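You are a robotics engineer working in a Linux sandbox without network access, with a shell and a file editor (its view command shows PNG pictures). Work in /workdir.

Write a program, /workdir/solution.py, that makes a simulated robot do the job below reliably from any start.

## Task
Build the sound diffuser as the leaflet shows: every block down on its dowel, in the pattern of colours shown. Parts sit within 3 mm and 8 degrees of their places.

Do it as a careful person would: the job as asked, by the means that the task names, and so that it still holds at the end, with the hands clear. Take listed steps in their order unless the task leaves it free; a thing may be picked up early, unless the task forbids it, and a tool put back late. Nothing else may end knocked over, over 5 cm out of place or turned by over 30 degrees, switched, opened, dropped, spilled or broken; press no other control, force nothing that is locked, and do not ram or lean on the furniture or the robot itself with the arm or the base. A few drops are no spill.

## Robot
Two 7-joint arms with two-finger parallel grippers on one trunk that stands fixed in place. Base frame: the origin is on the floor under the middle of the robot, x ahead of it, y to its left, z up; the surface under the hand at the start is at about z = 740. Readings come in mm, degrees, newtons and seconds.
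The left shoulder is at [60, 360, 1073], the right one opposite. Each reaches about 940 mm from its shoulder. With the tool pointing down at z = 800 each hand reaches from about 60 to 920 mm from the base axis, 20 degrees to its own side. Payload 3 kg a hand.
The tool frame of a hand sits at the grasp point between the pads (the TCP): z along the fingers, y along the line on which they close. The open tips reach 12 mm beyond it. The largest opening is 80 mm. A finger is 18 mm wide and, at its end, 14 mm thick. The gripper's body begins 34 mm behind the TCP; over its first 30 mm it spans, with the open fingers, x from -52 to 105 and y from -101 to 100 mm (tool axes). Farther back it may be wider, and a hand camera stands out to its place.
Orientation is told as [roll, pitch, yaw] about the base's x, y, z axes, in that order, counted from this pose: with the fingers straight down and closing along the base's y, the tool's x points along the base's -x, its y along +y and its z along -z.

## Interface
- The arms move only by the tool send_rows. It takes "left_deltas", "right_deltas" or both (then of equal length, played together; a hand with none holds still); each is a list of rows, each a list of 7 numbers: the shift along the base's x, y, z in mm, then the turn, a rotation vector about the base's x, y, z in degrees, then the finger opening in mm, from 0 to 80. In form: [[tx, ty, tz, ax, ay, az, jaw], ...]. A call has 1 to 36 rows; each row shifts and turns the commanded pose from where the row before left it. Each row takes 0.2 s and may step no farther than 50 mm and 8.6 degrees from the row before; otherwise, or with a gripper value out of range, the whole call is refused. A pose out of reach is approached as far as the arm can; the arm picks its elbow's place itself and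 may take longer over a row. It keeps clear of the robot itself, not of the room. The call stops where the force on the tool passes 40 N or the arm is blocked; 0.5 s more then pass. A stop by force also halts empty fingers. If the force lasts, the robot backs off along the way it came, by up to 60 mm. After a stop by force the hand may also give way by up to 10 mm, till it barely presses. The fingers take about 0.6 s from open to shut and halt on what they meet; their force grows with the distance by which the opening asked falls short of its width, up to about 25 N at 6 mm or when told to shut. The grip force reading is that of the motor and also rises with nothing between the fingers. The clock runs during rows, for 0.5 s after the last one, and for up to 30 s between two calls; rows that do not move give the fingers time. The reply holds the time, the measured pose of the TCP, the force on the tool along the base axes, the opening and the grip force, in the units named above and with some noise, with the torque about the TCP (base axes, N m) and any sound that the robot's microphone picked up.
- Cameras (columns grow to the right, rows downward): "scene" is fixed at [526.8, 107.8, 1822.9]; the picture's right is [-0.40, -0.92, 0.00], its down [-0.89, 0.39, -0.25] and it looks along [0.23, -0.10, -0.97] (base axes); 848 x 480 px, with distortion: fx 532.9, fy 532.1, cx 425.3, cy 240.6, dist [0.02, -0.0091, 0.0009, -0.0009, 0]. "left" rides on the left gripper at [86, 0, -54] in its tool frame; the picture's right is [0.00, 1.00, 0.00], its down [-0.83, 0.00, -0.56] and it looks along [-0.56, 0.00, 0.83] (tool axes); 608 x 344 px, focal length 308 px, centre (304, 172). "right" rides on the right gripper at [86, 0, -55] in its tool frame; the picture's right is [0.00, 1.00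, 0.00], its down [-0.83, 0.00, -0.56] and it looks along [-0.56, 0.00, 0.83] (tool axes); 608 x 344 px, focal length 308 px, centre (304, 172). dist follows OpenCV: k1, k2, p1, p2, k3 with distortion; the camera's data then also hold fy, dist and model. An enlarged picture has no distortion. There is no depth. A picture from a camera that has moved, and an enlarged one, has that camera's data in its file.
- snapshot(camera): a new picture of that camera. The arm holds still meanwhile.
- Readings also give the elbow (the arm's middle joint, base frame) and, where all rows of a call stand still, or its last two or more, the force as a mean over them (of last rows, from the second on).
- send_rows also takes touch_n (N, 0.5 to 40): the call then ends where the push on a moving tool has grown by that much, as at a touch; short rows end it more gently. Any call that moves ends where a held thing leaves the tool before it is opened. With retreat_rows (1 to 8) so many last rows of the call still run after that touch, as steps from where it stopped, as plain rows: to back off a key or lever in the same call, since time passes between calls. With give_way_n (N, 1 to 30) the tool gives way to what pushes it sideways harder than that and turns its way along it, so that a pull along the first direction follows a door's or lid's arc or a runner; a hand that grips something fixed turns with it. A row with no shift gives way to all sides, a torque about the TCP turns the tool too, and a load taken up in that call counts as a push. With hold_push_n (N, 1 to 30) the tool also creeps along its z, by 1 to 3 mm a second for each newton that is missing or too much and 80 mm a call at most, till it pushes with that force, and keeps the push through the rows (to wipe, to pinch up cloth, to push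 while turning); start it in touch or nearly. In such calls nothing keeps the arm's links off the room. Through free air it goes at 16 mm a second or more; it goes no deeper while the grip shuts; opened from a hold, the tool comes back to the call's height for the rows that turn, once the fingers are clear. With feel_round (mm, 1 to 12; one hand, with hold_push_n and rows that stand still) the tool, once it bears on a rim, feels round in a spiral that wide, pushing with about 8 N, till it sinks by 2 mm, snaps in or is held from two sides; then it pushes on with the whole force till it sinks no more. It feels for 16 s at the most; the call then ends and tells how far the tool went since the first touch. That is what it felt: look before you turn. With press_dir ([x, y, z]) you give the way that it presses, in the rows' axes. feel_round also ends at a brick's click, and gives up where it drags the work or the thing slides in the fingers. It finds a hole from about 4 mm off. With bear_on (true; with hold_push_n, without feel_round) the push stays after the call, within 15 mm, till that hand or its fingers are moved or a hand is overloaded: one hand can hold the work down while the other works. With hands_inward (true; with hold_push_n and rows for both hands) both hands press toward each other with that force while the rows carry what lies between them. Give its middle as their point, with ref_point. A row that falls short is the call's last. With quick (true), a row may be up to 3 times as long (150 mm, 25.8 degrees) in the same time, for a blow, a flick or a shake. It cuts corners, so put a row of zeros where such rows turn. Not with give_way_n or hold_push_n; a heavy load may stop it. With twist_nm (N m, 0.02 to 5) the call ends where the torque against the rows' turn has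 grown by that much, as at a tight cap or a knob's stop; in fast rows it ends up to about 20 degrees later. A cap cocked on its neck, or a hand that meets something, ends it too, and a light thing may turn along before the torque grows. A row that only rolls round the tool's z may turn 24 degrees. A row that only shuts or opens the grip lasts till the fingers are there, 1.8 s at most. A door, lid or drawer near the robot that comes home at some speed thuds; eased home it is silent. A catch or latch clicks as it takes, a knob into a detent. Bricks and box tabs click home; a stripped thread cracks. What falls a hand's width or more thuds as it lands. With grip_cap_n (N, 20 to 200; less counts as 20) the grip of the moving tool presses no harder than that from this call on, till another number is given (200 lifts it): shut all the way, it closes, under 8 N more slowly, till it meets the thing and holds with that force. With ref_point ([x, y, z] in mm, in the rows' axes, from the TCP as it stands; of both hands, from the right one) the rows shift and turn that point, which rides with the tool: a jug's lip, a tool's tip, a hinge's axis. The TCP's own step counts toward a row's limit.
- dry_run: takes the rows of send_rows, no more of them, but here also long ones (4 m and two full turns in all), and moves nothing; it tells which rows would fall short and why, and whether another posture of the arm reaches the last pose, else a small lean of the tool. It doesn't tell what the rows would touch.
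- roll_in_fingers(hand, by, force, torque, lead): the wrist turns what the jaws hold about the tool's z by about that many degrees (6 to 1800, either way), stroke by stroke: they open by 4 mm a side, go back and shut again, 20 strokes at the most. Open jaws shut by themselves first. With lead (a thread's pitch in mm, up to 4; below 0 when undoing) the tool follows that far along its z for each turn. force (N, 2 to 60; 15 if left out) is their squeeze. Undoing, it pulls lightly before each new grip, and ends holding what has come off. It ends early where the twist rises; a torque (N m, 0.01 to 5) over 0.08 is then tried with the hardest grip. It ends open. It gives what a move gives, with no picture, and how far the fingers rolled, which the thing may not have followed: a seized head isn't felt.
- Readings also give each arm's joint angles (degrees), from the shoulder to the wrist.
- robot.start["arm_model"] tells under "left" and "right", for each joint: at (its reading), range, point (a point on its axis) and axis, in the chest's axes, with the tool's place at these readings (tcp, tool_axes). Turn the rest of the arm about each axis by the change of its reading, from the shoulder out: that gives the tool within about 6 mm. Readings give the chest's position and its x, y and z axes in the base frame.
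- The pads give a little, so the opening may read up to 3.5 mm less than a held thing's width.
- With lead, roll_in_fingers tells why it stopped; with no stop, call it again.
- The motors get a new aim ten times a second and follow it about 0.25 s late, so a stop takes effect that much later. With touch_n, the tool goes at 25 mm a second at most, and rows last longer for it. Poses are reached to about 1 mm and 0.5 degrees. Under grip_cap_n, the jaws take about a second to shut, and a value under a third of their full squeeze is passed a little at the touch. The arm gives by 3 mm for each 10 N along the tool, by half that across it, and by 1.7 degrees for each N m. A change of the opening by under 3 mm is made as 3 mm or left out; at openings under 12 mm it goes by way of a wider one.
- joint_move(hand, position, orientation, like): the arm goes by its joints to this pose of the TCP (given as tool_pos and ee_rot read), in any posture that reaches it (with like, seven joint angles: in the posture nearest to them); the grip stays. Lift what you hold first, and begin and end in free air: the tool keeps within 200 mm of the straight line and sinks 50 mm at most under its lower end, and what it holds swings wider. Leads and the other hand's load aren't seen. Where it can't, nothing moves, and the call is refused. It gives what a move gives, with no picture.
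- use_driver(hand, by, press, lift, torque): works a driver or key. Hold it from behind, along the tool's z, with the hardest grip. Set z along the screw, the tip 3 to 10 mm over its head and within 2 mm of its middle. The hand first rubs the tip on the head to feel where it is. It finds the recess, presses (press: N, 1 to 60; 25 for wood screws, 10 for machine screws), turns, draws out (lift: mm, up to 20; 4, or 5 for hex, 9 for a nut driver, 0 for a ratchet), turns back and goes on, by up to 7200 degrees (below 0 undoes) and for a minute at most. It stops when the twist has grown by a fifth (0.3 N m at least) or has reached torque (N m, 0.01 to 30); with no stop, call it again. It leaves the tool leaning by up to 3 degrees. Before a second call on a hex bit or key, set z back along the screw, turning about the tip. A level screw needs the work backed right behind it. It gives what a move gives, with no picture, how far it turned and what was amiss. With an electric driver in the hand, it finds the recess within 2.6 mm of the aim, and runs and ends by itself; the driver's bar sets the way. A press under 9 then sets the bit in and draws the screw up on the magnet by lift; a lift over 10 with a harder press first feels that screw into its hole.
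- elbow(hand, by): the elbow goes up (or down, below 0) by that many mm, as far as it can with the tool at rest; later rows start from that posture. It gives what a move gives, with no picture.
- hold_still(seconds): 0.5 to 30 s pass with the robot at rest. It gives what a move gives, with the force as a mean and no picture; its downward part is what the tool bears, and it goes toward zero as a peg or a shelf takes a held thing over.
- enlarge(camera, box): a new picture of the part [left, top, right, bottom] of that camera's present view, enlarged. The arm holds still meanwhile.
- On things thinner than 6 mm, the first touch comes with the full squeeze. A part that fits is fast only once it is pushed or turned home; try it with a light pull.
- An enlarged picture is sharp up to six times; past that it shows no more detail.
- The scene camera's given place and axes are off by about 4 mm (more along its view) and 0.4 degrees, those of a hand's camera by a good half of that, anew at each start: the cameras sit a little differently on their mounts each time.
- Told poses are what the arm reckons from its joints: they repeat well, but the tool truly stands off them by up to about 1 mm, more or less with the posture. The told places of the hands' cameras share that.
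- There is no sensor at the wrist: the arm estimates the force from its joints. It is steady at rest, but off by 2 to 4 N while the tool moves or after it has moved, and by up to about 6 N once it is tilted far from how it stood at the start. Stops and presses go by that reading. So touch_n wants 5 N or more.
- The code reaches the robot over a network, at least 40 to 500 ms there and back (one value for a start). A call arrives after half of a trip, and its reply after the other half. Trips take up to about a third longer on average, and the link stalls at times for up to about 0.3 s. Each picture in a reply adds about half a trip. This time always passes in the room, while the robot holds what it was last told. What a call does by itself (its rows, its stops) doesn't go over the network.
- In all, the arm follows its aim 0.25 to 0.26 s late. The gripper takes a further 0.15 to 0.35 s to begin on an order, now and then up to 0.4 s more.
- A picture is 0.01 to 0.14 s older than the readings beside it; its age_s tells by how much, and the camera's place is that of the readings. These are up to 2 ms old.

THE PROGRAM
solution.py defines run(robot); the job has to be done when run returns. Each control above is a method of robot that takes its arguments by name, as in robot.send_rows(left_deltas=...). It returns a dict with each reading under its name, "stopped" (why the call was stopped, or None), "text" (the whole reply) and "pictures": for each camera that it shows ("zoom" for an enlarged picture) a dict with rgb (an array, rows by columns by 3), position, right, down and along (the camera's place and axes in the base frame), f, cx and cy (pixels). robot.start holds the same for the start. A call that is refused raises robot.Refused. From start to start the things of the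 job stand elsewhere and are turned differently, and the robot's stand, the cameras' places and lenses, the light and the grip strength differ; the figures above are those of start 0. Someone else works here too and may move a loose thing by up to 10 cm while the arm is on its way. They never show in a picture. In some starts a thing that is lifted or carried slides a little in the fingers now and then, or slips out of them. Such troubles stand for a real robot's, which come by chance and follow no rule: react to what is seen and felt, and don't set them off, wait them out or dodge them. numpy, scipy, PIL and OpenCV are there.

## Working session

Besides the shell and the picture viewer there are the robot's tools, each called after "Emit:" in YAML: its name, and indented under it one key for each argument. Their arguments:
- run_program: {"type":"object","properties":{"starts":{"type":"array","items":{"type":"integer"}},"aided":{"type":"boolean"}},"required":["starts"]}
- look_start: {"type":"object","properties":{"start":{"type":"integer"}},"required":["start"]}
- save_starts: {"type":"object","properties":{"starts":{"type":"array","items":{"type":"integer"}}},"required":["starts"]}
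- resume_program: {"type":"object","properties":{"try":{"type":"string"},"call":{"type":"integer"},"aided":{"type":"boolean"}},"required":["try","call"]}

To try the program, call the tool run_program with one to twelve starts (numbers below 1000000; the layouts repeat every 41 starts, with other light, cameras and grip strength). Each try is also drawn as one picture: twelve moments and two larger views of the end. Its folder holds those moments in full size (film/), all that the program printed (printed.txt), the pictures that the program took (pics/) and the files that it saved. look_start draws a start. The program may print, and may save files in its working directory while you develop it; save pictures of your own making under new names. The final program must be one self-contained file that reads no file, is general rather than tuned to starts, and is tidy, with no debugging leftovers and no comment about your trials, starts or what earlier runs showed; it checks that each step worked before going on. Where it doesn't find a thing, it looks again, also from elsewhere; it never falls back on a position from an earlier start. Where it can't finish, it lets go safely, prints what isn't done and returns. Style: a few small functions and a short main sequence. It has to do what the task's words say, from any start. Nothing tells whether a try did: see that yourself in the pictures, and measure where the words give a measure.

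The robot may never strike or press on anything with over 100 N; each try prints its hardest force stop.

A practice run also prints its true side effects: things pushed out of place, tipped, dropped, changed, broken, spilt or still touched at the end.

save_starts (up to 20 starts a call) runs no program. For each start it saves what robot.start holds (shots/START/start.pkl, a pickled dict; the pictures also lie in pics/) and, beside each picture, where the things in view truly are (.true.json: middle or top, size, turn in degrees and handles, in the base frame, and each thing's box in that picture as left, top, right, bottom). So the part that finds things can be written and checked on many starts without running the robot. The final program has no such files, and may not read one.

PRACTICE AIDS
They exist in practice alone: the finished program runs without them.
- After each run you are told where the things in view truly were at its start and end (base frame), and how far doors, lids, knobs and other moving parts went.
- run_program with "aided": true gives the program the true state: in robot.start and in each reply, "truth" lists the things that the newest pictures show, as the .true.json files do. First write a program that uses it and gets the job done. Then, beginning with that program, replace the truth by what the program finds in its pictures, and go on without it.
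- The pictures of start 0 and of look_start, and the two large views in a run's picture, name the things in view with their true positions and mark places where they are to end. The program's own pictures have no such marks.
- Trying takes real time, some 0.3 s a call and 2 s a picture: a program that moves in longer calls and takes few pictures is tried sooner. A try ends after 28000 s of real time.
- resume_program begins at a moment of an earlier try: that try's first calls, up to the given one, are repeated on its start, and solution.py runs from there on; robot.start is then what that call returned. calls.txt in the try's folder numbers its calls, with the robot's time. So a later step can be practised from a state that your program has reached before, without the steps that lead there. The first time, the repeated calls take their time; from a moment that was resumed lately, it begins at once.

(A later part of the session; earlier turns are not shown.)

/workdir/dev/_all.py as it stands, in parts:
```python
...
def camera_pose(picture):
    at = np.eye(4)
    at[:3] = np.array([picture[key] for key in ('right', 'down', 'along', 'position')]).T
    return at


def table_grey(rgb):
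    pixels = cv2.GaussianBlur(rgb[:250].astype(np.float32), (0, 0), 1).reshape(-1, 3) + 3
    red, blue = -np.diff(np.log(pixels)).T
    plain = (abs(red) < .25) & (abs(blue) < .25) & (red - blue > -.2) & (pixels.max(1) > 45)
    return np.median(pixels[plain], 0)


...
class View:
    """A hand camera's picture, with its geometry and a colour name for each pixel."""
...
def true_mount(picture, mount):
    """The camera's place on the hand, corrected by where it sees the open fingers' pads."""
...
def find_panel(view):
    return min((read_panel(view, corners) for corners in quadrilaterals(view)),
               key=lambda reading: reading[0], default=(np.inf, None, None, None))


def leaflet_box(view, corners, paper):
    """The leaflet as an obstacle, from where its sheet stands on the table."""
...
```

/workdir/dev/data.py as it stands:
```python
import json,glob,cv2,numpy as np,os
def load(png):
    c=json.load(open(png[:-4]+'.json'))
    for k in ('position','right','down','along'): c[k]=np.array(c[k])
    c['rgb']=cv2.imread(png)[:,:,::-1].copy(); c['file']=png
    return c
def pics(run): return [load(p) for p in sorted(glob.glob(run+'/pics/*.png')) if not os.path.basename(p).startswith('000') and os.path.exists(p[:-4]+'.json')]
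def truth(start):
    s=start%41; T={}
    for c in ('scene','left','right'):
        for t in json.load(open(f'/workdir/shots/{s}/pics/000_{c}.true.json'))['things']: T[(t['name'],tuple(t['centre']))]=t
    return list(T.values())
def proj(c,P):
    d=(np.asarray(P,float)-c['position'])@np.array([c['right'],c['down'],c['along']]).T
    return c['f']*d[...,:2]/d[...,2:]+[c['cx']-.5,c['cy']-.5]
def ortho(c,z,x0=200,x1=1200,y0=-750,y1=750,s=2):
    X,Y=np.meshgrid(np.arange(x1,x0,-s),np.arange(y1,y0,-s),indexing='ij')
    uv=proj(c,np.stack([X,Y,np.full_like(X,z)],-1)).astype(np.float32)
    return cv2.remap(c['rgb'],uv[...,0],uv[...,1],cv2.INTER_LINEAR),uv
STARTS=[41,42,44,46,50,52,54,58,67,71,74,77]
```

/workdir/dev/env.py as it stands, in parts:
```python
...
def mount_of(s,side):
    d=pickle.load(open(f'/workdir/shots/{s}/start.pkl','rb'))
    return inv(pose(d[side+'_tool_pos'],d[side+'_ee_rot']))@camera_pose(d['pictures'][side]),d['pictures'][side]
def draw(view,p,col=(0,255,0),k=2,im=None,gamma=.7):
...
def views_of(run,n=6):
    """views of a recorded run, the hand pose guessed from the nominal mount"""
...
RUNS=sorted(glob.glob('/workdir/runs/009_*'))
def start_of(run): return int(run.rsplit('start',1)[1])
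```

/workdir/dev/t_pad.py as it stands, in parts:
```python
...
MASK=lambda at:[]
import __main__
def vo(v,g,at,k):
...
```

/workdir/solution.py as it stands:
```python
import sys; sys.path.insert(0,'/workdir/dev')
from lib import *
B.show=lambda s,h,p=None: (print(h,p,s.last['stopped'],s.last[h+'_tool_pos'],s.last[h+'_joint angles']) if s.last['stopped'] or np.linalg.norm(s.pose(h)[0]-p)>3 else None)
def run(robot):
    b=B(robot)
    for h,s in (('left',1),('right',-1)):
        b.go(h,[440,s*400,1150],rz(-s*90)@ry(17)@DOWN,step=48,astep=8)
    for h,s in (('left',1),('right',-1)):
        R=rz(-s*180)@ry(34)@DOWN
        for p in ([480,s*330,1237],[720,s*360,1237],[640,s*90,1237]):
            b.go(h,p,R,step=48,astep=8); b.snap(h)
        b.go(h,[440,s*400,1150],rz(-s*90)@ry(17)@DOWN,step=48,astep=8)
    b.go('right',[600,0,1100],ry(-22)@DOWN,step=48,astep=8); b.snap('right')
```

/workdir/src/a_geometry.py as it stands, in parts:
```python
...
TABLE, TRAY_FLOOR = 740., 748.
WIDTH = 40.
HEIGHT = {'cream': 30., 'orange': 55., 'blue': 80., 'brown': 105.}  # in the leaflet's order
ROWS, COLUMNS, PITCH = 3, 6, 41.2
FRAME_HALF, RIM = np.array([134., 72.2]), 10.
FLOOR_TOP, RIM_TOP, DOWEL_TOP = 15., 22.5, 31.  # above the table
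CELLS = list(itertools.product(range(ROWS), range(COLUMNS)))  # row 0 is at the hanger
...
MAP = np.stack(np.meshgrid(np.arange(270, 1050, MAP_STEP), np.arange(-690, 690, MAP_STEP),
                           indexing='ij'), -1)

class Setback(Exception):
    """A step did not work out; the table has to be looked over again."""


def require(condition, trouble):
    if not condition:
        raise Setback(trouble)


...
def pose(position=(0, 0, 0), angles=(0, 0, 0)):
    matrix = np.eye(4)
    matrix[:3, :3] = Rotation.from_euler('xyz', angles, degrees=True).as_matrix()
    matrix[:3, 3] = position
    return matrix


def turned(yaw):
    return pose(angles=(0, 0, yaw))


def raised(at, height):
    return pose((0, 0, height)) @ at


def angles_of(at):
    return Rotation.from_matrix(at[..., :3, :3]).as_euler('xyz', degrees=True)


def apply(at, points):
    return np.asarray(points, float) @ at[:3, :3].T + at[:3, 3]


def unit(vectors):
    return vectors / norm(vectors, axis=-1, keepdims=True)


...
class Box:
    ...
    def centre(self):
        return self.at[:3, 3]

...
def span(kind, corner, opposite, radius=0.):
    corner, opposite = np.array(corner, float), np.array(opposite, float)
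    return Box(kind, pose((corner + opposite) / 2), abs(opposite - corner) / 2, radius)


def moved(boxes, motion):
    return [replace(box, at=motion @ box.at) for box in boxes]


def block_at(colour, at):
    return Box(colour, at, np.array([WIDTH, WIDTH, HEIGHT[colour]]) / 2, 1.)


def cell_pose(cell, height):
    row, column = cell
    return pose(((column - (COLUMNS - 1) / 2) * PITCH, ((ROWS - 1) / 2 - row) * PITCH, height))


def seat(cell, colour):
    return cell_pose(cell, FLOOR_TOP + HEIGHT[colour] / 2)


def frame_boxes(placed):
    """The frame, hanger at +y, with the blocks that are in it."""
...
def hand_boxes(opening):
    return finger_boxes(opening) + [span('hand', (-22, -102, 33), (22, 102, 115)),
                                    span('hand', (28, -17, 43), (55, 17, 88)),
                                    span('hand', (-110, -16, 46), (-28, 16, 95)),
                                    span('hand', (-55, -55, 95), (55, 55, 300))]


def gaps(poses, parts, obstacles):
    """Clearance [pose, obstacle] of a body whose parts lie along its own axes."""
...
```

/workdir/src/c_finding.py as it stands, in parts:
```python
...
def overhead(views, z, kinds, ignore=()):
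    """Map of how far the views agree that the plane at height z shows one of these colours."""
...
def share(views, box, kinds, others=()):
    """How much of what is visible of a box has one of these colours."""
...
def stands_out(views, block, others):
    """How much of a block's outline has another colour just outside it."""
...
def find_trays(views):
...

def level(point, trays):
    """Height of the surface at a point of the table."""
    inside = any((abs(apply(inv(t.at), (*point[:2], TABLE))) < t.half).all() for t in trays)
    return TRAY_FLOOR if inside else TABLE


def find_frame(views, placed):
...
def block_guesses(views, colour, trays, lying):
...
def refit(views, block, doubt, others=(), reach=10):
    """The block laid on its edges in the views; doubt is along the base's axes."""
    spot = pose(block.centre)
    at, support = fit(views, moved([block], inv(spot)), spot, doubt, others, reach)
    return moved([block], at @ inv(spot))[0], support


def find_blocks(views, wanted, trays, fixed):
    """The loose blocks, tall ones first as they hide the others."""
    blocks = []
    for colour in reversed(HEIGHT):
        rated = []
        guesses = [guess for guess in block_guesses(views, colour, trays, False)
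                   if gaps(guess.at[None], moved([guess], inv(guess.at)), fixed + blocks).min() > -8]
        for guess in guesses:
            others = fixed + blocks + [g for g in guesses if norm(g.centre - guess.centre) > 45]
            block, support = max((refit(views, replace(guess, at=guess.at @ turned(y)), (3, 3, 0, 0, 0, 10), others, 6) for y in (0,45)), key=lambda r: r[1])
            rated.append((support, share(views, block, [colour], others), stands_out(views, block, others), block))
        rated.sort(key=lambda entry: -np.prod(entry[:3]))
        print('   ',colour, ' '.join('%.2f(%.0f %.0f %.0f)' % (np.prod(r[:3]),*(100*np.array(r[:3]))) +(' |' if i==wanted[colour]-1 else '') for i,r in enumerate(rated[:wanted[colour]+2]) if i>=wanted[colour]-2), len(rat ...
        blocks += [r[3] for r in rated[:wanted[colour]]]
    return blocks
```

View /workdir/view/m1.png

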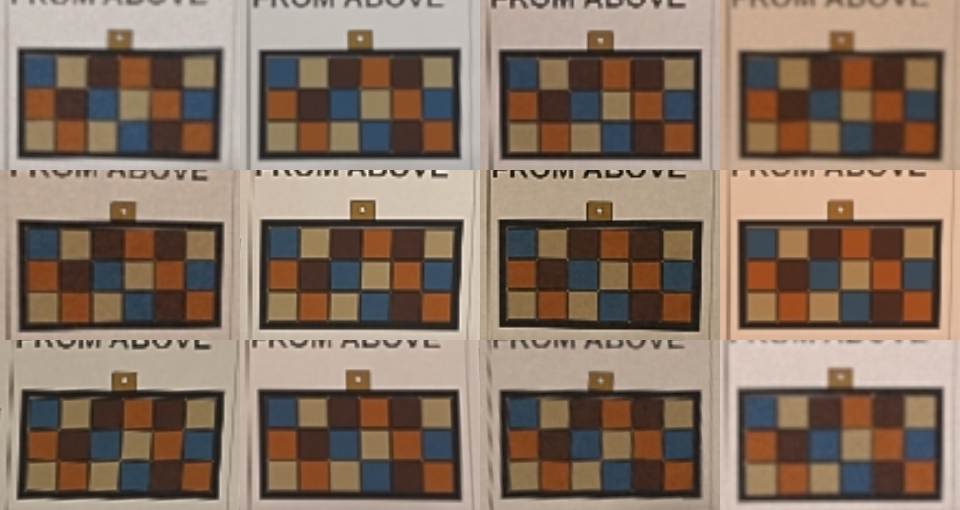

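```bash
cd /workdir
python3 - <<'EOF'
s=open('src/c_finding.py').read()
a=s.index("def find_blocks")
s=s[:a]+'''def rate_guess(views, guess, others):
    """The block that best explains a guess, and how sure that is."""
    starts = moved([guess], np.eye(4)) + moved([guess], pose(guess.centre) @ turned(45) @ pose(-guess.centre))
    block, support = max((refit(views, start, (3, 3, 0, 0, 0, 10), others, 6) for start in starts),
                         key=lambda result: result[1])
    return support * share(views, block, [block.kind], others) * stands_out(views, block, others), block


def apart(block, others):
    return gaps(block.at[None], moved([block], inv(block.at)), others).min()


def find_blocks(views, wanted, trays, fixed):
    """The loose blocks, tall ones first as they hide the others."""
    blocks = []
    for colour in reversed(HEIGHT):
        if not wanted[colour]:
            continue
        guesses = [g for g in block_guesses(views, colour, trays, False) if apart(g, fixed + blocks) > -8]
        rated = [rate_guess(views, guess, fixed + blocks +
                            [g for g in guesses if norm(g.centre - guess.centre) > 45]) for guess in guesses]
        found = []
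        for sureness, block in sorted(rated, key=lambda entry: -entry[0]):
            if sureness > .35 and len(found) < wanted[colour] and apart(block, fixed + blocks + found) > -4:
                found.append(block)
        blocks += found
    return blocks


'''
open('src/c_finding.py','w').write(s)
EOF
cat > src/e_arm.py <<'EOF'
# ---------------------------------------------------------------- the arms

class Arm:
    """One arm with its gripper and camera; `aim` follows the commanded pose."""

    def __init__(self, robot, side):
        self.robot, self.side, self.sign = robot, side, 1 if side == 'left' else -1
        self.shoulder = np.array([60, 360 * self.sign, 1073.])
        self.reading = robot.start
        self.aim, self.jaw = self.at, 80.
        self.told_mount = self.mount = self.grey = None

    @property
    def at(self):
        return pose(self.reading[self.side + '_tool_pos'], self.reading[self.side + '_ee_rot'])

    @property
    def opening(self):
        return self.reading[self.side + '_opening']

    def wrist(self, poses):
        """The last joint's angle from the middle of its range, and the yaw at that middle."""
        x, y = np.moveaxis(poses[..., :2, 3] - self.shoulder[:2], -1, 0)
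        middle = np.degrees(np.arctan2(y, x)) - 45 * self.sign
        yaw = np.degrees(np.arctan2(-poses[..., 0, 1], poses[..., 1, 1]))
        return (yaw - middle + 180) % 360 - 180, middle

    def stretch(self, poses):
        """Distance of the wrist from the shoulder."""
        up = poses[..., :3, 2]
        offset = poses[..., :3, 3] + 207 * up - self.shoulder
        return np.hypot((offset * up).sum(-1), norm(np.cross(offset, up), axis=-1) - 88)

    def reaches(self, poses):
        lean = np.degrees(np.arccos(poses[..., 2, 2].clip(-1, 1)))
        stretch = np.maximum(self.stretch(poses), self.stretch(raised(poses, 150)))
        return (stretch < STRETCH) & (lean < 65) & (abs(self.wrist(poses)[0]) < 148 - .8 * lean)

    def rows(self, target, step):
        ends = [np.r_[at[:3, 3], angles_of(at)[:2], sum(self.wrist(at))] for at in (self.aim, target)]
        shift, turn = norm((ends[1] - ends[0]).reshape(2, 3), axis=1)
        for state in np.linspace(*ends, 1 + int(np.ceil(max(shift / step, turn / 8))))[1:]:
            last, self.aim = self.aim, pose(state[:3], state[3:])
            turn = Rotation.from_matrix((self.aim @ inv(last))[:3, :3]).as_rotvec(degrees=True)
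            yield [*(self.aim - last)[:3, 3].tolist(), *turn.tolist(), self.jaw]

    def move(self, *targets, step=45, **options):
        """Moves through the targets; gives the reason if it was stopped."""
        rows = [row for target in targets for row in self.rows(target, step)] + [[0.] * 6 + [self.jaw]]
        for first in range(0, len(rows), 36):
            self.reading = self.robot.send_rows(**{self.side + '_deltas': rows[first:first + 36]}, **options)
            if self.reading['stopped']:
                self.aim = self.at
                return self.reading['stopped']
        return None

    def go(self, *targets, **options):
        stop = self.move(*targets, **options)
        require(not stop, f'the {self.side} arm {stop}')
        require(norm((self.at - self.aim)[:3, 3]) < 6, f'the {self.side} arm fell short')

    def set_jaw(self, opening):
        self.jaw = float(opening)
        self.move()

    def calibrate(self):
        self.reading = self.robot.hold_still(seconds=.5)
        picture = self.robot.snapshot(camera=self.side)['pictures'][self.side]
        self.told_mount = inv(self.at) @ camera_pose(picture)
        self.mount, self.grey = true_mount(picture, self.told_mount), table_grey(picture['rgb'])

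    def look(self, box=None):
        picture = (self.robot.enlarge(camera=self.side, box=box)['pictures']['zoom'] if box else
                   self.robot.snapshot(camera=self.side)['pictures'][self.side])
        hand = camera_pose(picture) @ inv(self.told_mount)
        return View(picture, hand @ self.mount, hand, self.opening, self.grey)


EOF
cat > src/f_planning.py <<'EOF'
# ---------------------------------------------------------------- planning

@dataclass
class Table:
    """What is known of the things on the table."""
    pattern: dict = None
    leaflet: Box = None
    frame: np.ndarray = None
    middle: float = 0.
    ground: np.ndarray = None
    trays: list = field(default_factory=list)
    blocks: list = field(default_factory=list)
    placed: dict = field(default_factory=dict)

    def empty_cells(self, colour=None):
        return [cell for cell in CELLS if cell not in self.placed and colour in (None, self.pattern[cell])]

    def loose(self, without=None):
        return [block for block in self.blocks if block is not without]

    def surroundings(self, without=None):
        return [TABLE_TOP, self.leaflet] + self.trays + self.loose(without)

    def obstacles(self, without=None):
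        return self.surroundings(without) + moved(frame_boxes(self.placed), self.frame)


@dataclass
class Plan:
    """How an arm takes a block to its target; grip is the hand's pose on the block."""
    score: float
    arm: Arm
    block: Box
    start: np.ndarray
    grip: np.ndarray
    target: np.ndarray
    cell: tuple
    in_the_way: Box


def grips(colour):
    """Poses of the hand on a block, and how awkward each is."""
    half = HEIGHT[colour] / 2
    choices = list(itertools.product((0, -12, 12, -24, 24, -36, 36), (0, -6, 6, -11, 11), (0, 3, 6)))
    return (np.array([pose((shift, 0, half - min(9, 2 * half - 24) + rise), (0, tilt, 0))
                      for tilt, shift, rise in choices]),
            np.array([abs(tilt) / 6 + abs(shift) / 4 + rise / 2.5 for tilt, shift, rise in choices]))


def room(table, arms, poses, opening, block):
    """Clearance [arm, pose] of the hand, far below zero out of reach, and what limits it."""
    flat = poses.reshape(-1, 4, 4)
    near = [box for box in table.obstacles(block)
            if norm(box.centre - flat[0, :3, 3]) < 170 + norm(box.half)]
    gap = gaps(flat, hand_boxes(opening), near).reshape(*poses.shape[:-2], -1)
    usable = [arm.reaches(poses) & (arm.sign * (poses[..., 1, 3] - table.middle) > -240) for arm in arms]
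    return np.where(usable, gap.min(-1), -1000), np.array(near)[gap.argmin(-1)]


def strain(arms, poses):
    return np.array([(arm.wrist(poses)[0] / 150) ** 2 + (arm.stretch(poses) / STRETCH) ** 20 for arm in arms])


def plans(table, arms, blocks, targets):
    """The best way for each block, all of one colour, to each (cell, pose) of the targets."""
    choices, awkward = grips(blocks[0].kind)

    def rate(at, opening, least, plenty, block):
        poses = (at @ QUARTERS)[:, None] @ choices
        gap, limit = room(table, arms, poses, opening, block)
        score = np.minimum(gap, plenty) - strain(arms, poses) - (gap < least) * (50 - 3 * gap)
        return score, np.where(gap < least, limit, None)

    ends = [rate(at, RELEASE - 1, 1, 5, blocks[0] if len(blocks) == 1 else None) for _, at in targets]
    for block in blocks:
        take, at_start = rate(block.at, APPROACH, 3, 9, block)
        for (cell, at), (put, at_end) in zip(targets, ends):
            own_side = np.array([arm.sign * at[1, 3] / 300 for arm in arms])
            scores = take[:, :, None] + put[:, None] - awkward + own_side[:, None, None, None]
            a, i, j, g = np.unravel_index(scores.argmax(), scores.shape)
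            yield Plan(scores.max(), arms[a], block, block.at @ QUARTERS[i], choices[g], at @ QUARTERS[j],
                       cell, at_start[a, i, g] or at_end[a, j, g])


def free_spots(table, block, keep_clear=()):
    """Roomy places to stand a block, near the middle where both arms reach."""
    points = MAP[::7, ::7][table.ground[::7, ::7]]
    poses = np.array([pose((*point, level(point, table.trays) + block.half[2])) for point in points])
    body = moved([block_at(block.kind, np.eye(4))], np.eye(4))
    gap = gaps(poses, body, [table.leaflet, frame_body(table.frame), *table.loose(block), *keep_clear]).min(1)
    score = np.minimum(gap, 90) - norm(points - (450, 0), axis=1) / 8
    score[(gap < 35) | (norm(points - block.centre[:2], axis=1) < 50)] = -np.inf
    spots = []
    while len(spots) < 8 and np.isfinite(score.max()):
        spots.append((None, poses[score.argmax()]))
        score[norm(points - points[score.argmax()], axis=1) < 100] = -np.inf
    require(spots, 'there is no room to stand a block')
    return spots


def best_plan(table, arms, blocks, targets, keep_clear=(), depth=0):
    """A move to one of the targets or, failing that, one that makes way for it."""
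    plan = max(plans(table, arms, blocks, targets), key=lambda plan: plan.score)
    if plan.in_the_way is None:
        return plan
    require(depth < 3, f'a {plan.block.kind} block cannot be gripped')
    block = plan.in_the_way if plan.in_the_way in table.blocks and plan.score > -1000 else plan.block
    return best_plan(table, arms, [block], free_spots(table, block, keep_clear), keep_clear, depth + 1)


def next_plan(table, arms):
    colour = next(colour for colour in HEIGHT if table.empty_cells(colour))
    blocks = [block for block in table.blocks if block.kind == colour]
    require(blocks, f'no {colour} block is in sight')
    seats = [(cell, table.frame @ seat(cell, colour)) for cell in table.empty_cells(colour)]
    return best_plan(table, arms, blocks, seats)


def frame_body(at):
    return Box('frame', raised(at, 18), np.append(FRAME_HALF, 15))


def along(at, shift):
    return np.array([pose(part * shift) @ at for part in np.linspace(0, 1, 16)])


def plan_pull(table, arms):
    """The shift that best brings the empty cells into reach, and the blocks in its way."""
    seats = np.array([table.frame @ cell_pose(cell, 120) for cell in table.empty_cells()])
    things = table.surroundings()[1:]
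    fixed = np.array([thing not in table.blocks for thing in things])
    near_edge = max(MAP[table.ground.mean(1) > .2, 0, 0].min() - 25, 330)
    options = []
    for shift in map(np.array, itertools.product(range(0, -330, -15), range(-60, 61, 12), [0])):
        gap = gaps(along(table.frame, shift), [frame_body(np.eye(4))], things)
        pinched = gap.min(0) < np.minimum(gap[0] - .5, np.where(fixed, 8, 15))
        if not shift.any() or not (pinched[fixed].any() or
                                   (frame_body(table.frame).corners + shift)[:, 0].min() < near_edge):
            far = np.array([arm.stretch(pose(shift) @ seats) > STRETCH - 15 for arm in arms])
            cost = .3 * far.sum() + 3 * far.all(0).sum() + 2 * pinched.sum() + norm(shift) / 100 + shift.any()
            options.append((cost, shift, list(itertools.compress(things, pinched))))
    return min(options, key=lambda option: option[0])[1:]


def rim_grips():
    """Poses of the hand astride the rim, between two dowels."""
    (a, b), z = FRAME_HALF - RIM / 2, FLOOR_TOP + 13.5
    spots = [(k * PITCH, s * b, 0) for k in range(-2, 3) for s in (-1, 1)]
    spots += [(s * a, k * PITCH / 2, 90) for k in (-1, 1) for s in (-1, 1)]
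    return [pose((x, y, z), (0, 0, yaw + flip)) for x, y, yaw in spots for flip in (0, 180)]


def plan_rim_grip(table, arms, shift):
    """The arm and grip that pull the frame most nearly through its middle, if any is free."""
    options = []
    for arm, grip in itertools.product(arms, rim_grips()):
        path = along(table.frame @ grip, shift)
        inside = [box for box in frame_boxes(table.placed) if box.kind in HEIGHT] + [TABLE_TOP]
        gap = min(gaps(path, hand_boxes(RIM_OPENING), table.surroundings()).min(),
                  gaps(grip[None], hand_boxes(RIM_OPENING), inside).min())
        if gap > 4 and arm.reaches(path).all():
            lever = norm(np.cross((path[0] - table.frame)[:3, 3] * (1, 1, 0), unit(shift)))
            options.append((lever / 15 - min(gap, 10) / 3 + strain([arm], path).max(), arm, grip))
    return min(options, key=lambda option: option[0], default=(0, None, None))[1:]


EOF
cat > src/g_actions.py <<'EOF'
# ---------------------------------------------------------------- doing

def at_height(at, z):
    return raised(at, z - at[2, 3])


def travel(arm, table, target, held=()):
    """Up, across over everything, to above the target; turns are made away from the leaflet."""
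    body = hand_boxes(80) + list(held)
    hang = max(-(box.corners @ at[2, :3]).min() for box in body for at in (arm.aim, target))
    height = max(TABLE + FLOOR_TOP + max(HEIGHT.values()) + 25 + hang, target[2, 3])
    limit = min(720, table.leaflet.corners[:, 0].min() - 130) if table.leaflet else 720
    ends = [at_height(arm.aim, max(height, arm.aim[2, 3])), at_height(target, height)]
    back = [pose((min(0, limit - at[0, 3]), 0, 0)) @ at for at in ends]
    arm.go(ends[0], *back, ends[1])


def park(arm, table):
    rest = pose((600, table.middle + 400 * arm.sign, 1050))
    if norm(arm.aim - rest) > .1:
        travel(arm, table, rest)


def make_way(arms, table, working):
    for arm in arms:
        if arm is not working:
            park(arm, table)


def holds_block(arm):
    return arm.jaw == 0 and abs(arm.opening - WIDTH) < 4


def pick(table, plan):
    """Takes the block, looking at it from on high and again from just above it."""
    arm, block = plan.arm, replace(plan.block, at=plan.start)
    arm.jaw = APPROACH
    travel(arm, table, block.at @ plan.grip)
    for lift in (40, 0):
        view, others = arm.look(), table.obstacles(plan.block)[1:]
        seen, support = refit([view], block, (2.5, 2.5, 0, 0, 0, 5), others, 16)
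        require(support > .5 and norm(seen.centre - block.centre) < 8 and
                share([view], seen, HEIGHT, others) > .6, f'a {block.kind} block is not where it was')
        block = seen
        grasp = block.at @ plan.grip
        arm.go(at_height(grasp, arm.aim[2, 3]), raised(grasp, lift), touch_n=9)
    arm.set_jaw(0)
    require(holds_block(arm), f'the fingers missed a {block.kind} block')
    table.blocks.remove(plan.block)
    return moved([block], inv(arm.at))[0]


def check_hold(arm, view, held):
    """The held block in the hand's frame, as the picture shows it."""
    require(holds_block(arm), f'a {held.kind} block slipped out')
    at, support = fit([view], [held], view.hand, (2, .6, 2, .5, 2, .5), reach=20)
    require(support > .4, f'the {held.kind} block is not seen in the fingers')
    return moved([held], inv(view.hand) @ at)[0]


def check_frame(table, view, others, doubt):
    at, support = fit([view], frame_boxes(table.placed), table.frame, doubt, others, 16)
    require(support > .55 and norm((at - table.frame)[:3, 3]) < 12, 'the frame is not where it was')
    table.frame = at_height(at, TABLE)
    return at


def lower(arm, target):
    """Eases the held block down on to the target; gives how far short of it it stopped."""
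    arm.move(raised(target, -2.5), step=2.5, touch_n=9)
    require(holds_block(arm), 'a block slipped out')
    return arm.at[2, 3] - target[2, 3]


def release(arm):
    arm.set_jaw(RELEASE)
    require(arm.opening > WIDTH + 2, 'the fingers did not open')
    arm.go(raised(arm.aim, 35), step=18)


def insert(table, plan, held):
    """Lines the block up over its dowel, by pictures that show both, and lowers it home."""
    arm, place = plan.arm, inv(table.frame) @ plan.target
    around = [HEIGHT[colour] for cell, colour in table.placed.items()
              if norm(np.subtract(cell, plan.cell)) < 2]
    entry = max(around + [DOWEL_TOP - FLOOR_TOP]) + 6
    travel(arm, table, plan.target @ inv(held.at), [held])
    for _ in range(8):
        view = arm.look()
        held = check_hold(arm, view, held)
        frame = check_frame(table, view, table.loose() + moved([held], view.hand), (2, 2, 1.5, .15, .15, 1))
        home = at_height(table.frame, frame[2, 3]) @ place @ inv(held.at)
        error = raised(home, entry) @ inv(view.hand)
        off = norm(apply(error, view.hand[:3, 3]) - view.hand[:3, 3])
        if off > 4:
            arm.go(at_height(home, arm.aim[2, 3]), raised(home, entry), step=25)
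            continue
        arm.go(error @ arm.aim)
        if lower(arm, raised(arm.aim, -entry)) < 2:
            release(arm)
            table.placed[plan.cell] = held.kind
            return
        arm.go(at_height(arm.aim, home[2, 3] + entry), step=10)
    raise Setback(f'a {held.kind} block would not go down on its dowel')


def stand(table, arm, held, target):
    """Stands the held block on a free place."""
    travel(arm, table, target @ inv(held.at), [held])
    held = check_hold(arm, arm.look(), held)
    home = target @ inv(held.at)
    arm.go(at_height(home, arm.aim[2, 3]), raised(home, 12), touch_n=9)
    require(lower(arm, home) < 4, 'a block could not be stood down')
    release(arm)
    table.blocks.append(replace(held, at=target))


def carry_out(table, arms, plan):
    make_way(arms, table, plan.arm)
    held = pick(table, plan)
    try:
        if plan.cell is None:
            stand(table, plan.arm, held, plan.target)
        else:
            insert(table, plan, held)
    except Setback:
        if holds_block(plan.arm):
            stand(table, plan.arm, held, plan.start)
        raise


def pull_frame(table, arms):
    """Draws the frame nearer by its rim where cells are out of reach, clearing its way first."""
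    shift, in_the_way = plan_pull(table, arms)
    if not shift.any():
        return
    lane = [frame_body(at) for at in along(table.frame, shift)]
    while any(block in table.blocks for block in in_the_way):
        block = next(block for block in in_the_way if block in table.blocks)
        carry_out(table, arms, best_plan(table, arms, [block], free_spots(table, block, lane), lane))
    arm, grip = plan_rim_grip(table, arms, shift)
    if arm is None:
        return
    make_way(arms, table, arm)
    arm.jaw = RIM_OPENING
    travel(arm, table, table.frame @ grip)
    for lift in (40, 0):
        check_frame(table, arm.look(), table.loose(), (3, 3, 0, 0, 0, 1))
        arm.go(at_height(table.frame @ grip, arm.aim[2, 3]), raised(table.frame @ grip, lift), touch_n=9)
    arm.set_jaw(0)
    require(abs(arm.opening - RIM) < 4, 'the fingers missed the rim')
    arm.go(pose(shift) @ arm.aim, step=8, touch_n=20)
    arm.set_jaw(RIM_OPENING)
    table.frame = pose(shift) @ table.frame
    travel(arm, table, arm.aim)
    check_frame(table, arm.look(), table.loose(), (3, 3, 0, 0, 0, 2))


def look_over(arms, table, attempt):
    """Pictures of the whole table, from somewhat different places at each attempt."""
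    aside = pose((-20 * (attempt % 3), 0, 25 * (attempt % 2)))
    views = []
    for arm in arms:
        make_way(arms, table, arm)
        arm.jaw = 80.
        for x, y, z, pitch, yaw in VIEWPOINTS:
            viewpoint = aside @ pose((x, table.middle + y * arm.sign, z), (0, pitch, yaw))
            travel(arm, table, viewpoint)
            if arm.mount is None:
                arm.calibrate()
            views.append(arm.look())
    return views


def read_leaflet(arms, table):
    """Reads the pattern twice, the second time enlarged."""
    arm = arms[1]
    make_way(arms, table, arm)
    for x, y in ((600, 0), (540, -80), (640, 80), (640, -150)):
        travel(arm, table, pose((x, table.middle + y, 1100), (0, -22, 0)))
        view = arm.look()
        misfit, pattern, corners, paper = find_panel(view)
        if misfit < 0:
            box = np.r_[corners.min(0) - 30, corners.max(0) + 30].clip(0, view.labels.shape[::-1] * 2)
            if find_panel(arm.look(box.astype(int).tolist()))[1] == pattern:
                table.pattern, table.leaflet = pattern, leaflet_box(view, corners, paper)
                return
    raise Setback('the leaflet could not be read')


def survey(arms, table, attempt):
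    views = look_over(arms, table, attempt)
    table.trays = find_trays(views)
    if len(table.trays) == 2:
        table.middle = np.mean([tray.centre[1] for tray in table.trays])
    if table.pattern is None:
        read_leaflet(arms, table)
    table.frame = find_frame(views, table.placed)
    table.ground = find_ground(views)
    wanted = {colour: len(table.empty_cells(colour)) for colour in HEIGHT}
    table.blocks = find_blocks(views, wanted, table.trays, [table.leaflet, frame_body(table.frame)])
    require(len(table.blocks) == sum(wanted.values()), 'not every block was found')


def back_off(arm, table):
    """Opens a hand that is still shut and takes it straight up."""
    if arm.jaw == 0:
        arm.set_jaw(min(80., arm.opening + 8))
    arm.move(at_height(arm.aim, max(arm.aim[2, 3], 950)), step=20)


def run(robot):
    arms, table = [Arm(robot, 'left'), Arm(robot, 'right')], Table()
    for attempt in range(4):
        try:
            survey(arms, table, attempt)
            if not table.empty_cells():
                break
            pull_frame(table, arms)
            while table.empty_cells():
                carry_out(table, arms, next_plan(table, arms))
        except Setback as trouble:
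            print(f'Setback: {trouble}.')
            for arm in arms:
                back_off(arm, table)
    make_way(arms, table, None)
EOF
python3 - <<'EOF'
s=open('/workdir/src/a_geometry.py').read()
s=s.replace('''

class Setback''','''
STRETCH = 700.  # farthest that a wrist is taken from its shoulder
APPROACH, RELEASE, RIM_OPENING = 50., 45., 28.  # finger openings
# x, y towards the hand's own side, z, pitch, yaw
VIEWPOINTS = ((600, 300, 1150, 34, 0), (720, 300, 1080, 15, 0), (730, 300, 1130, 34, 180),
              (680, 80, 1150, 34, 180))


class Setback''')
s+='''QUARTERS = np.array([turned(90 * k) for k in range(4)])
TABLE_TOP = span('table', (0, -1000, TABLE - 50), (1500, 1000, TABLE))


'''
open('/workdir/src/a_geometry.py','w').write(s)
s=open('/workdir/src/c_finding.py').read()
s=s.replace('''def level(point''','''def find_ground(views):
    """Map of where a block can stand: bare table or felt all round."""
    bare = overhead(views, TABLE + 4, ['table', 'paper', 'felt']) > .7
    return cv2.erode(bare.astype(np.uint8), cv2.getStructuringElement(cv2.MORPH_ELLIPSE, (25, 25)),
                     borderValue=0) > 0


def level(point''')
open('/workdir/src/c_finding.py','w').write(s)
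EOF
cat > src/z_debug.py <<'EOF'


# ======== debug wrapper
import pickle
np.set_printoptions(precision=2, suppress=True, linewidth=220)
def six(m): return np.r_[m[:3,3], angles_of(m)]
_n=[0]; _E=[0]
_fit=fit
LOG=[False]
def fit(views, parts, at, doubt, others=(), reach=10):
    r=_fit(views, parts, at, doubt, others, reach)
    if len(views)==1: print('   fit',_n[0],parts[0].kind,six(inv(at)@r[0]),'%.2f'%r[1]); pickle.dump((views[0].matrix,views[0].hand,views[0].fingers and [(b.kind,b.at,b.half,b.radius) for b in views[0].fingers],[(b.kind,b.at,b.half,b.radius) for b in parts],at,doubt,[(b.kind,b.at,b.half,b.radius) for b in others],reach,views[0].grey),open('fit_%03d_%s.pkl'%(_n[0],parts[0].kind),'wb'))
    return r
_move=Arm.move
def move(self,*t,**k):
    r=_move(self,*t,**k); d=self.reading; s=self.side
    if s=='left': _E[0]=max(_E[0],d['left_elbow'][1])
    extra=[l for l in d['text'].split('\n') if l and not l.startswith(('left_','right_','chest','time','left joints','right joints'))]
    if r or k.get('touch_n') or extra or norm((self.at-self.aim)[:3,3])>1.5:
        print('  mv',_n[0],s[0],'t%.0f'%d['time'],six(self.at).round(1),'err',(six(self.at)-six(self.aim)).round(1),'F',d[s+'_wrist_force'],'w',d[s+'_opening'],r or '',extra or '')
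    return r
Arm.move=move
_carry=carry_out
def carry_out(table,arms,p):
    print('PLAN',_n[0],p.arm.side,p.block.kind,p.block.centre.round(),'->',p.cell,p.target[:3,3].round(),'grip',six(p.grip)[[0,2,4]],'score %.1f'%p.score,'elbow',_E[0])
    _carry(table,arms,p)
_pp=plan_pull
def plan_pull(t,a):
    r=_pp(t,a); print('PULL',six(t.frame),r[0],[b.centre.round() for b in r[1]]); return r
_rg=rate_guess
def rate_guess(*a):
    r=_rg(*a)
    if r[0]>.25: print('%s %.2f'%(r[1].kind[:2],r[0]),r[1].centre[:2].round().astype(int),end='; ')
    return r
class Counter:
    def __init__(s,r): s.r=r; s.start=r.start
    def __getattr__(s,k):
        def f(**kw):
            _n[0]+=1; return getattr(s.r,k)(**kw)
        return f
_run=run
def run(robot):
    _run(Counter(robot)); print('max left elbow y',_E[0])
EOF
cat > dev/build.sh <<'EOF'
#!/bin/bash
cd /workdir
if [ "$1" = dbg ]; then cat src/[a-z]_*.py > solution.py; else cat src/[a-y]_*.py > solution.py; fi
python3 -c "import ast;ast.parse(open('solution.py').read())" && wc -l solution.py
EOF
chmod +x dev/build.sh; dev/build.sh dbg
cat > dev/t_plans.py <<'EOF'
from env import *
class R: 
    start={s+k:v for s in ('left','right') for k,v in (('_tool_pos',[500,0,1000]),('_ee_rot',[0,0,0]))}
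def six(m): return np.r_[m[:3,3], angles_of(m)]
def table_of(run):
    V=views_of(run); t=Table(); nominal=pose((-85.68,0,54.31),(145.78,0,90)); P=pics(run); c=P[6]
    v=View(c,camera_pose(c),camera_pose(c)@inv(nominal),80,table_grey(P[3]['rgb']))
    m,t.pattern,q,paper=find_panel(v); t.leaflet=leaflet_box(v,q,paper)
    t.trays=find_trays(V); t.middle=np.mean([x.centre[1] for x in t.trays]); t.frame=find_frame(V,{}); t.ground=find_ground(V)
    t.blocks=find_blocks(V,dict(cream=5,orange=5,blue=4,brown=4),t.trays,[t.leaflet,frame_body(t.frame)])
    return t
if __name__=='__main__':
  for run in RUNS:
    f=f'/workdir/dev/tab_{start_of(run)}.pkl'
    if not os.path.exists(f): pickle.dump(table_of(run),open(f,'wb'))
    t=pickle.load(open(f,'rb')); arms=[Arm(R,'left'),Arm(R,'right')]; t0=time.time()
    def do(p):
        t.blocks.remove(p.block)
        if p.cell is None: t.blocks.append(replace(p.block,at=p.target))
        else: t.placed[p.cell]=p.block.kind
        g=six(p.grip); print(('%s%s'%(p.arm.side[0].upper(),p.block.kind[:2]))+('*' if p.cell is None else '')+('/%.0f'%g[4] if abs(g[4])>1 else '')+('x%.0f'%g[0] if abs(g[0])>1 else '')+'(%.0f)'%p.score,end=' ')
    shift,way=plan_pull(t,arms); print(start_of(run),len(t.blocks),'mid %.0f'%t.middle,t.frame[:2,3].round(),shift,len(way),end=' ')
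    lane=[frame_body(at) for at in along(t.frame,shift)]
    for b in way:
        while b in t.blocks: do(best_plan(t,arms,[b],free_spots(t,b,lane),lane))
    if shift.any():
        a,g=plan_rim_grip(t,arms,shift); print('grip',a and (a.side,g[:2,3]))
        if a: t.frame=pose(shift)@t.frame
    for _ in range(30):
        if not t.empty_cells(): break
        try: do(next_plan(t,arms))
        except Setback as e: print(e); break
    print('%.0fs'%(time.time()-t0))
EOF
cd dev; python3 t_plans.py
```

```text
1055 solution.py
101 18 mid 111 [780. 122.] [-180  -12    0] 0 grip ('left', array([41.2, 67.2]))
Lcr(11) Lcr(11) Lcr(10) Lcr(10) Rcr(10) Ror(14) Rorx11(10) Lor(8) Lor(8) Rorx-11(3) Lbl(14) Rbl(13) Rbl/-24x6(-1) Lbr*/-12(12) Lbl/-12(11) Lbr(15) Lbr/-12(12) Rbr/-12(11) Rbr/-24(9) 3s
106 18 mid 55 [765.  72.] [-90   0   0] 0 grip ('left', array([ 41.2, -67.2]))
Rcr(10) Lcr(10) Lcr(8) Lcr(8) Lcr/-12(7) Ror(14) Ror(12) Ror(11) Lor/-12(10) Lbr*(15) Lor(14) Lbl(14) Rbl(13) Lbl/-12(12) Rbl/-24x-6(6) Lbr(14) Lbr/-12(11) Rbr/-12(11) Rbr/-12(11) 3s
108 18 mid -42 [768.   5.] [-165    0    0] 0 grip ('right', array([129. ,  20.6]))
Lcr(10) Rcr(10) Rcr(10) Lcr(10) Lcr(10) Ror(14) Rorx-6(12) Ror(10) Lor/-24(8) Lbr*(14) Lbr*/-12(10) Lor/-24(9) Lbl(14) Rbl(14) Lbl/-12(11) Rbl/12(10) Rbr(14) Lbr(14) Rbr/12(11) Rbr/-12(11) 3s
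110 18 mid 54 [739.  69.] [-135  -48    0] 0 grip ('left', array([-129. ,   20.6]))
Lcr(11) Lcr(10) Rcr(10) Rcr(9) Lcr/-12(8) Lor(14) Ror(14) Ror(14) Lorx-6(12) Rbr*/-24(10) Ror(6) Rbl(14) Lbl(14) Rbl/-12(11) Lbl/-24x-11(1) Rbr(14) Lbr(14) Rbr/-12(11) Lbr/-24(10) 3s
112 18 mid 94 [814.  76.] [-210    0    0] 1 Lcr*(15) grip ('left', array([ 0. , 67.2]))
Lcr(11) Lcr(10) Lcrx-6(9) Lcr(8) Rcrx-6(6) Lor(15) Ror(14) Ror(14) Lorx-6(13) Rorx6(12) Lbl(14) Lbl(14) Rbl(14) Rbl(12) Lbr(14) Lbr(14) Rbr/-12(11) Rbr/-12(11) 3s
115 18 mid -98 [665. -84.] [-105   12    0] 0 grip ('right', array([129. ,  20.6]))
Rcr(11) Rcr(10) Lcr(10) Lcr(10) Rcr(7) Ror(14) Ror(14) Lor(14) Lorx-6(12) Ror(6) Rbl(14) Rbl(14) Lbl(14) Lblx-6(11) Rbr(14) Rbr(14) Lbr(14) Lbr/-12(11) 3s
118 18 mid 113 [762. 145.] [-240  -12    0] 0 grip ('left', array([-129. ,  -20.6]))
Lcr(11) Lcr(11) Lcr(11) Lcr(10) Rcr(7) Lor(14) Lor(14) Ror(14) Rorx-11(10) Rorx-6(5) Lbl(14) Rbl(14) Lbl/-12(12) Rbl/-12(9) Lbr(14) Rbr(13) Lbr/-12(12) Rbr/-12(11) 3s
82 18 mid -38 [794. -54.] [-150    0    0] 0 grip ('right', array([-41.2,  67.2]))
Rcr(11) Rcr(10) Lcr(10) Rcr(10) Rcr(10) Ror(14) Ror(14) Ror(14) Lor(7) Lorx6(6) Rbl(14) Lbl(13) Lbl(13) Rbr*/-12x6(5) Rbl/-12(10) Rbr(14) Rbr(13) Lbr/-24(9) Lbr/24(8) 3s
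85 18 mid 56 [794.  61.] [-225    0    0] 0 grip ('left', array([-41.2,  67.2]))
Lcr(11) Lcr(10) Rcr(10) Lcr(10) Rcrx-6(9) Ror(14) Lor(13) Lor(14) Ror(11) Rorx-6(11) Lbl(14) Rbl(14) Lbl(13) Rbl/-24(6) Rbr(14) Lbr/-12(12) Lbr/-12(12) Rbr/-12(11) 3s
89 18 mid 11 [723.   5.] [-120    0    0] 0 grip ('right', array([-129. ,  -20.6]))
Lcr(10) Rcr(10) Rcr(10) Lcr(9) Lcr(10) Lor(14) Ror(14) Ror(14) Ror(14) Lorx-6(5) Lbl(14) Rbl(14) Rbl/-24x-11(4) Lbr*/24(10) Lbr*/-12(12) Lbl/-12(11) Lbr(14) Lbr(14) Rbr(13) Rbr/-12x-6(9) 5s
91 18 mid -43 [779. -47.] [-150   12    0] 1 Rcr*(15) grip ('right', array([  0. , -67.2]))
Rcr(11) Rcr(10) Lcr(10) Lcr(10) Lcr(8) Ror(14) Lor(14) Ror(14) Rorx-6(4) Lbl*(15) Lor/-36(6) Rbl(14) Lbl(14) Rbl/-24(9) Lbr*(14) Lbl/-12(10) Lbr(14) Rbr/-12(12) Rbr/-12(11) Lbr/-24(9) 4s
94 18 mid 86 [723.  82.] [-45   0   0] 0 grip ('left', array([  0. , -67.2]))
Lcr(11) Lcr(11) Lcr(10) Lcr(10) Rcrx-6(8) Ror(14) Ror(14) Lorx-6(13) Lor(8) Rorx-6(4) Lbl(14) Rbl(14) Lblx-6(12) Rbl/-24x11(-0) Lbrx-6(12) Lbr/-12(12) Rbr/-12(12) Rbr/-12(11) 4s
```

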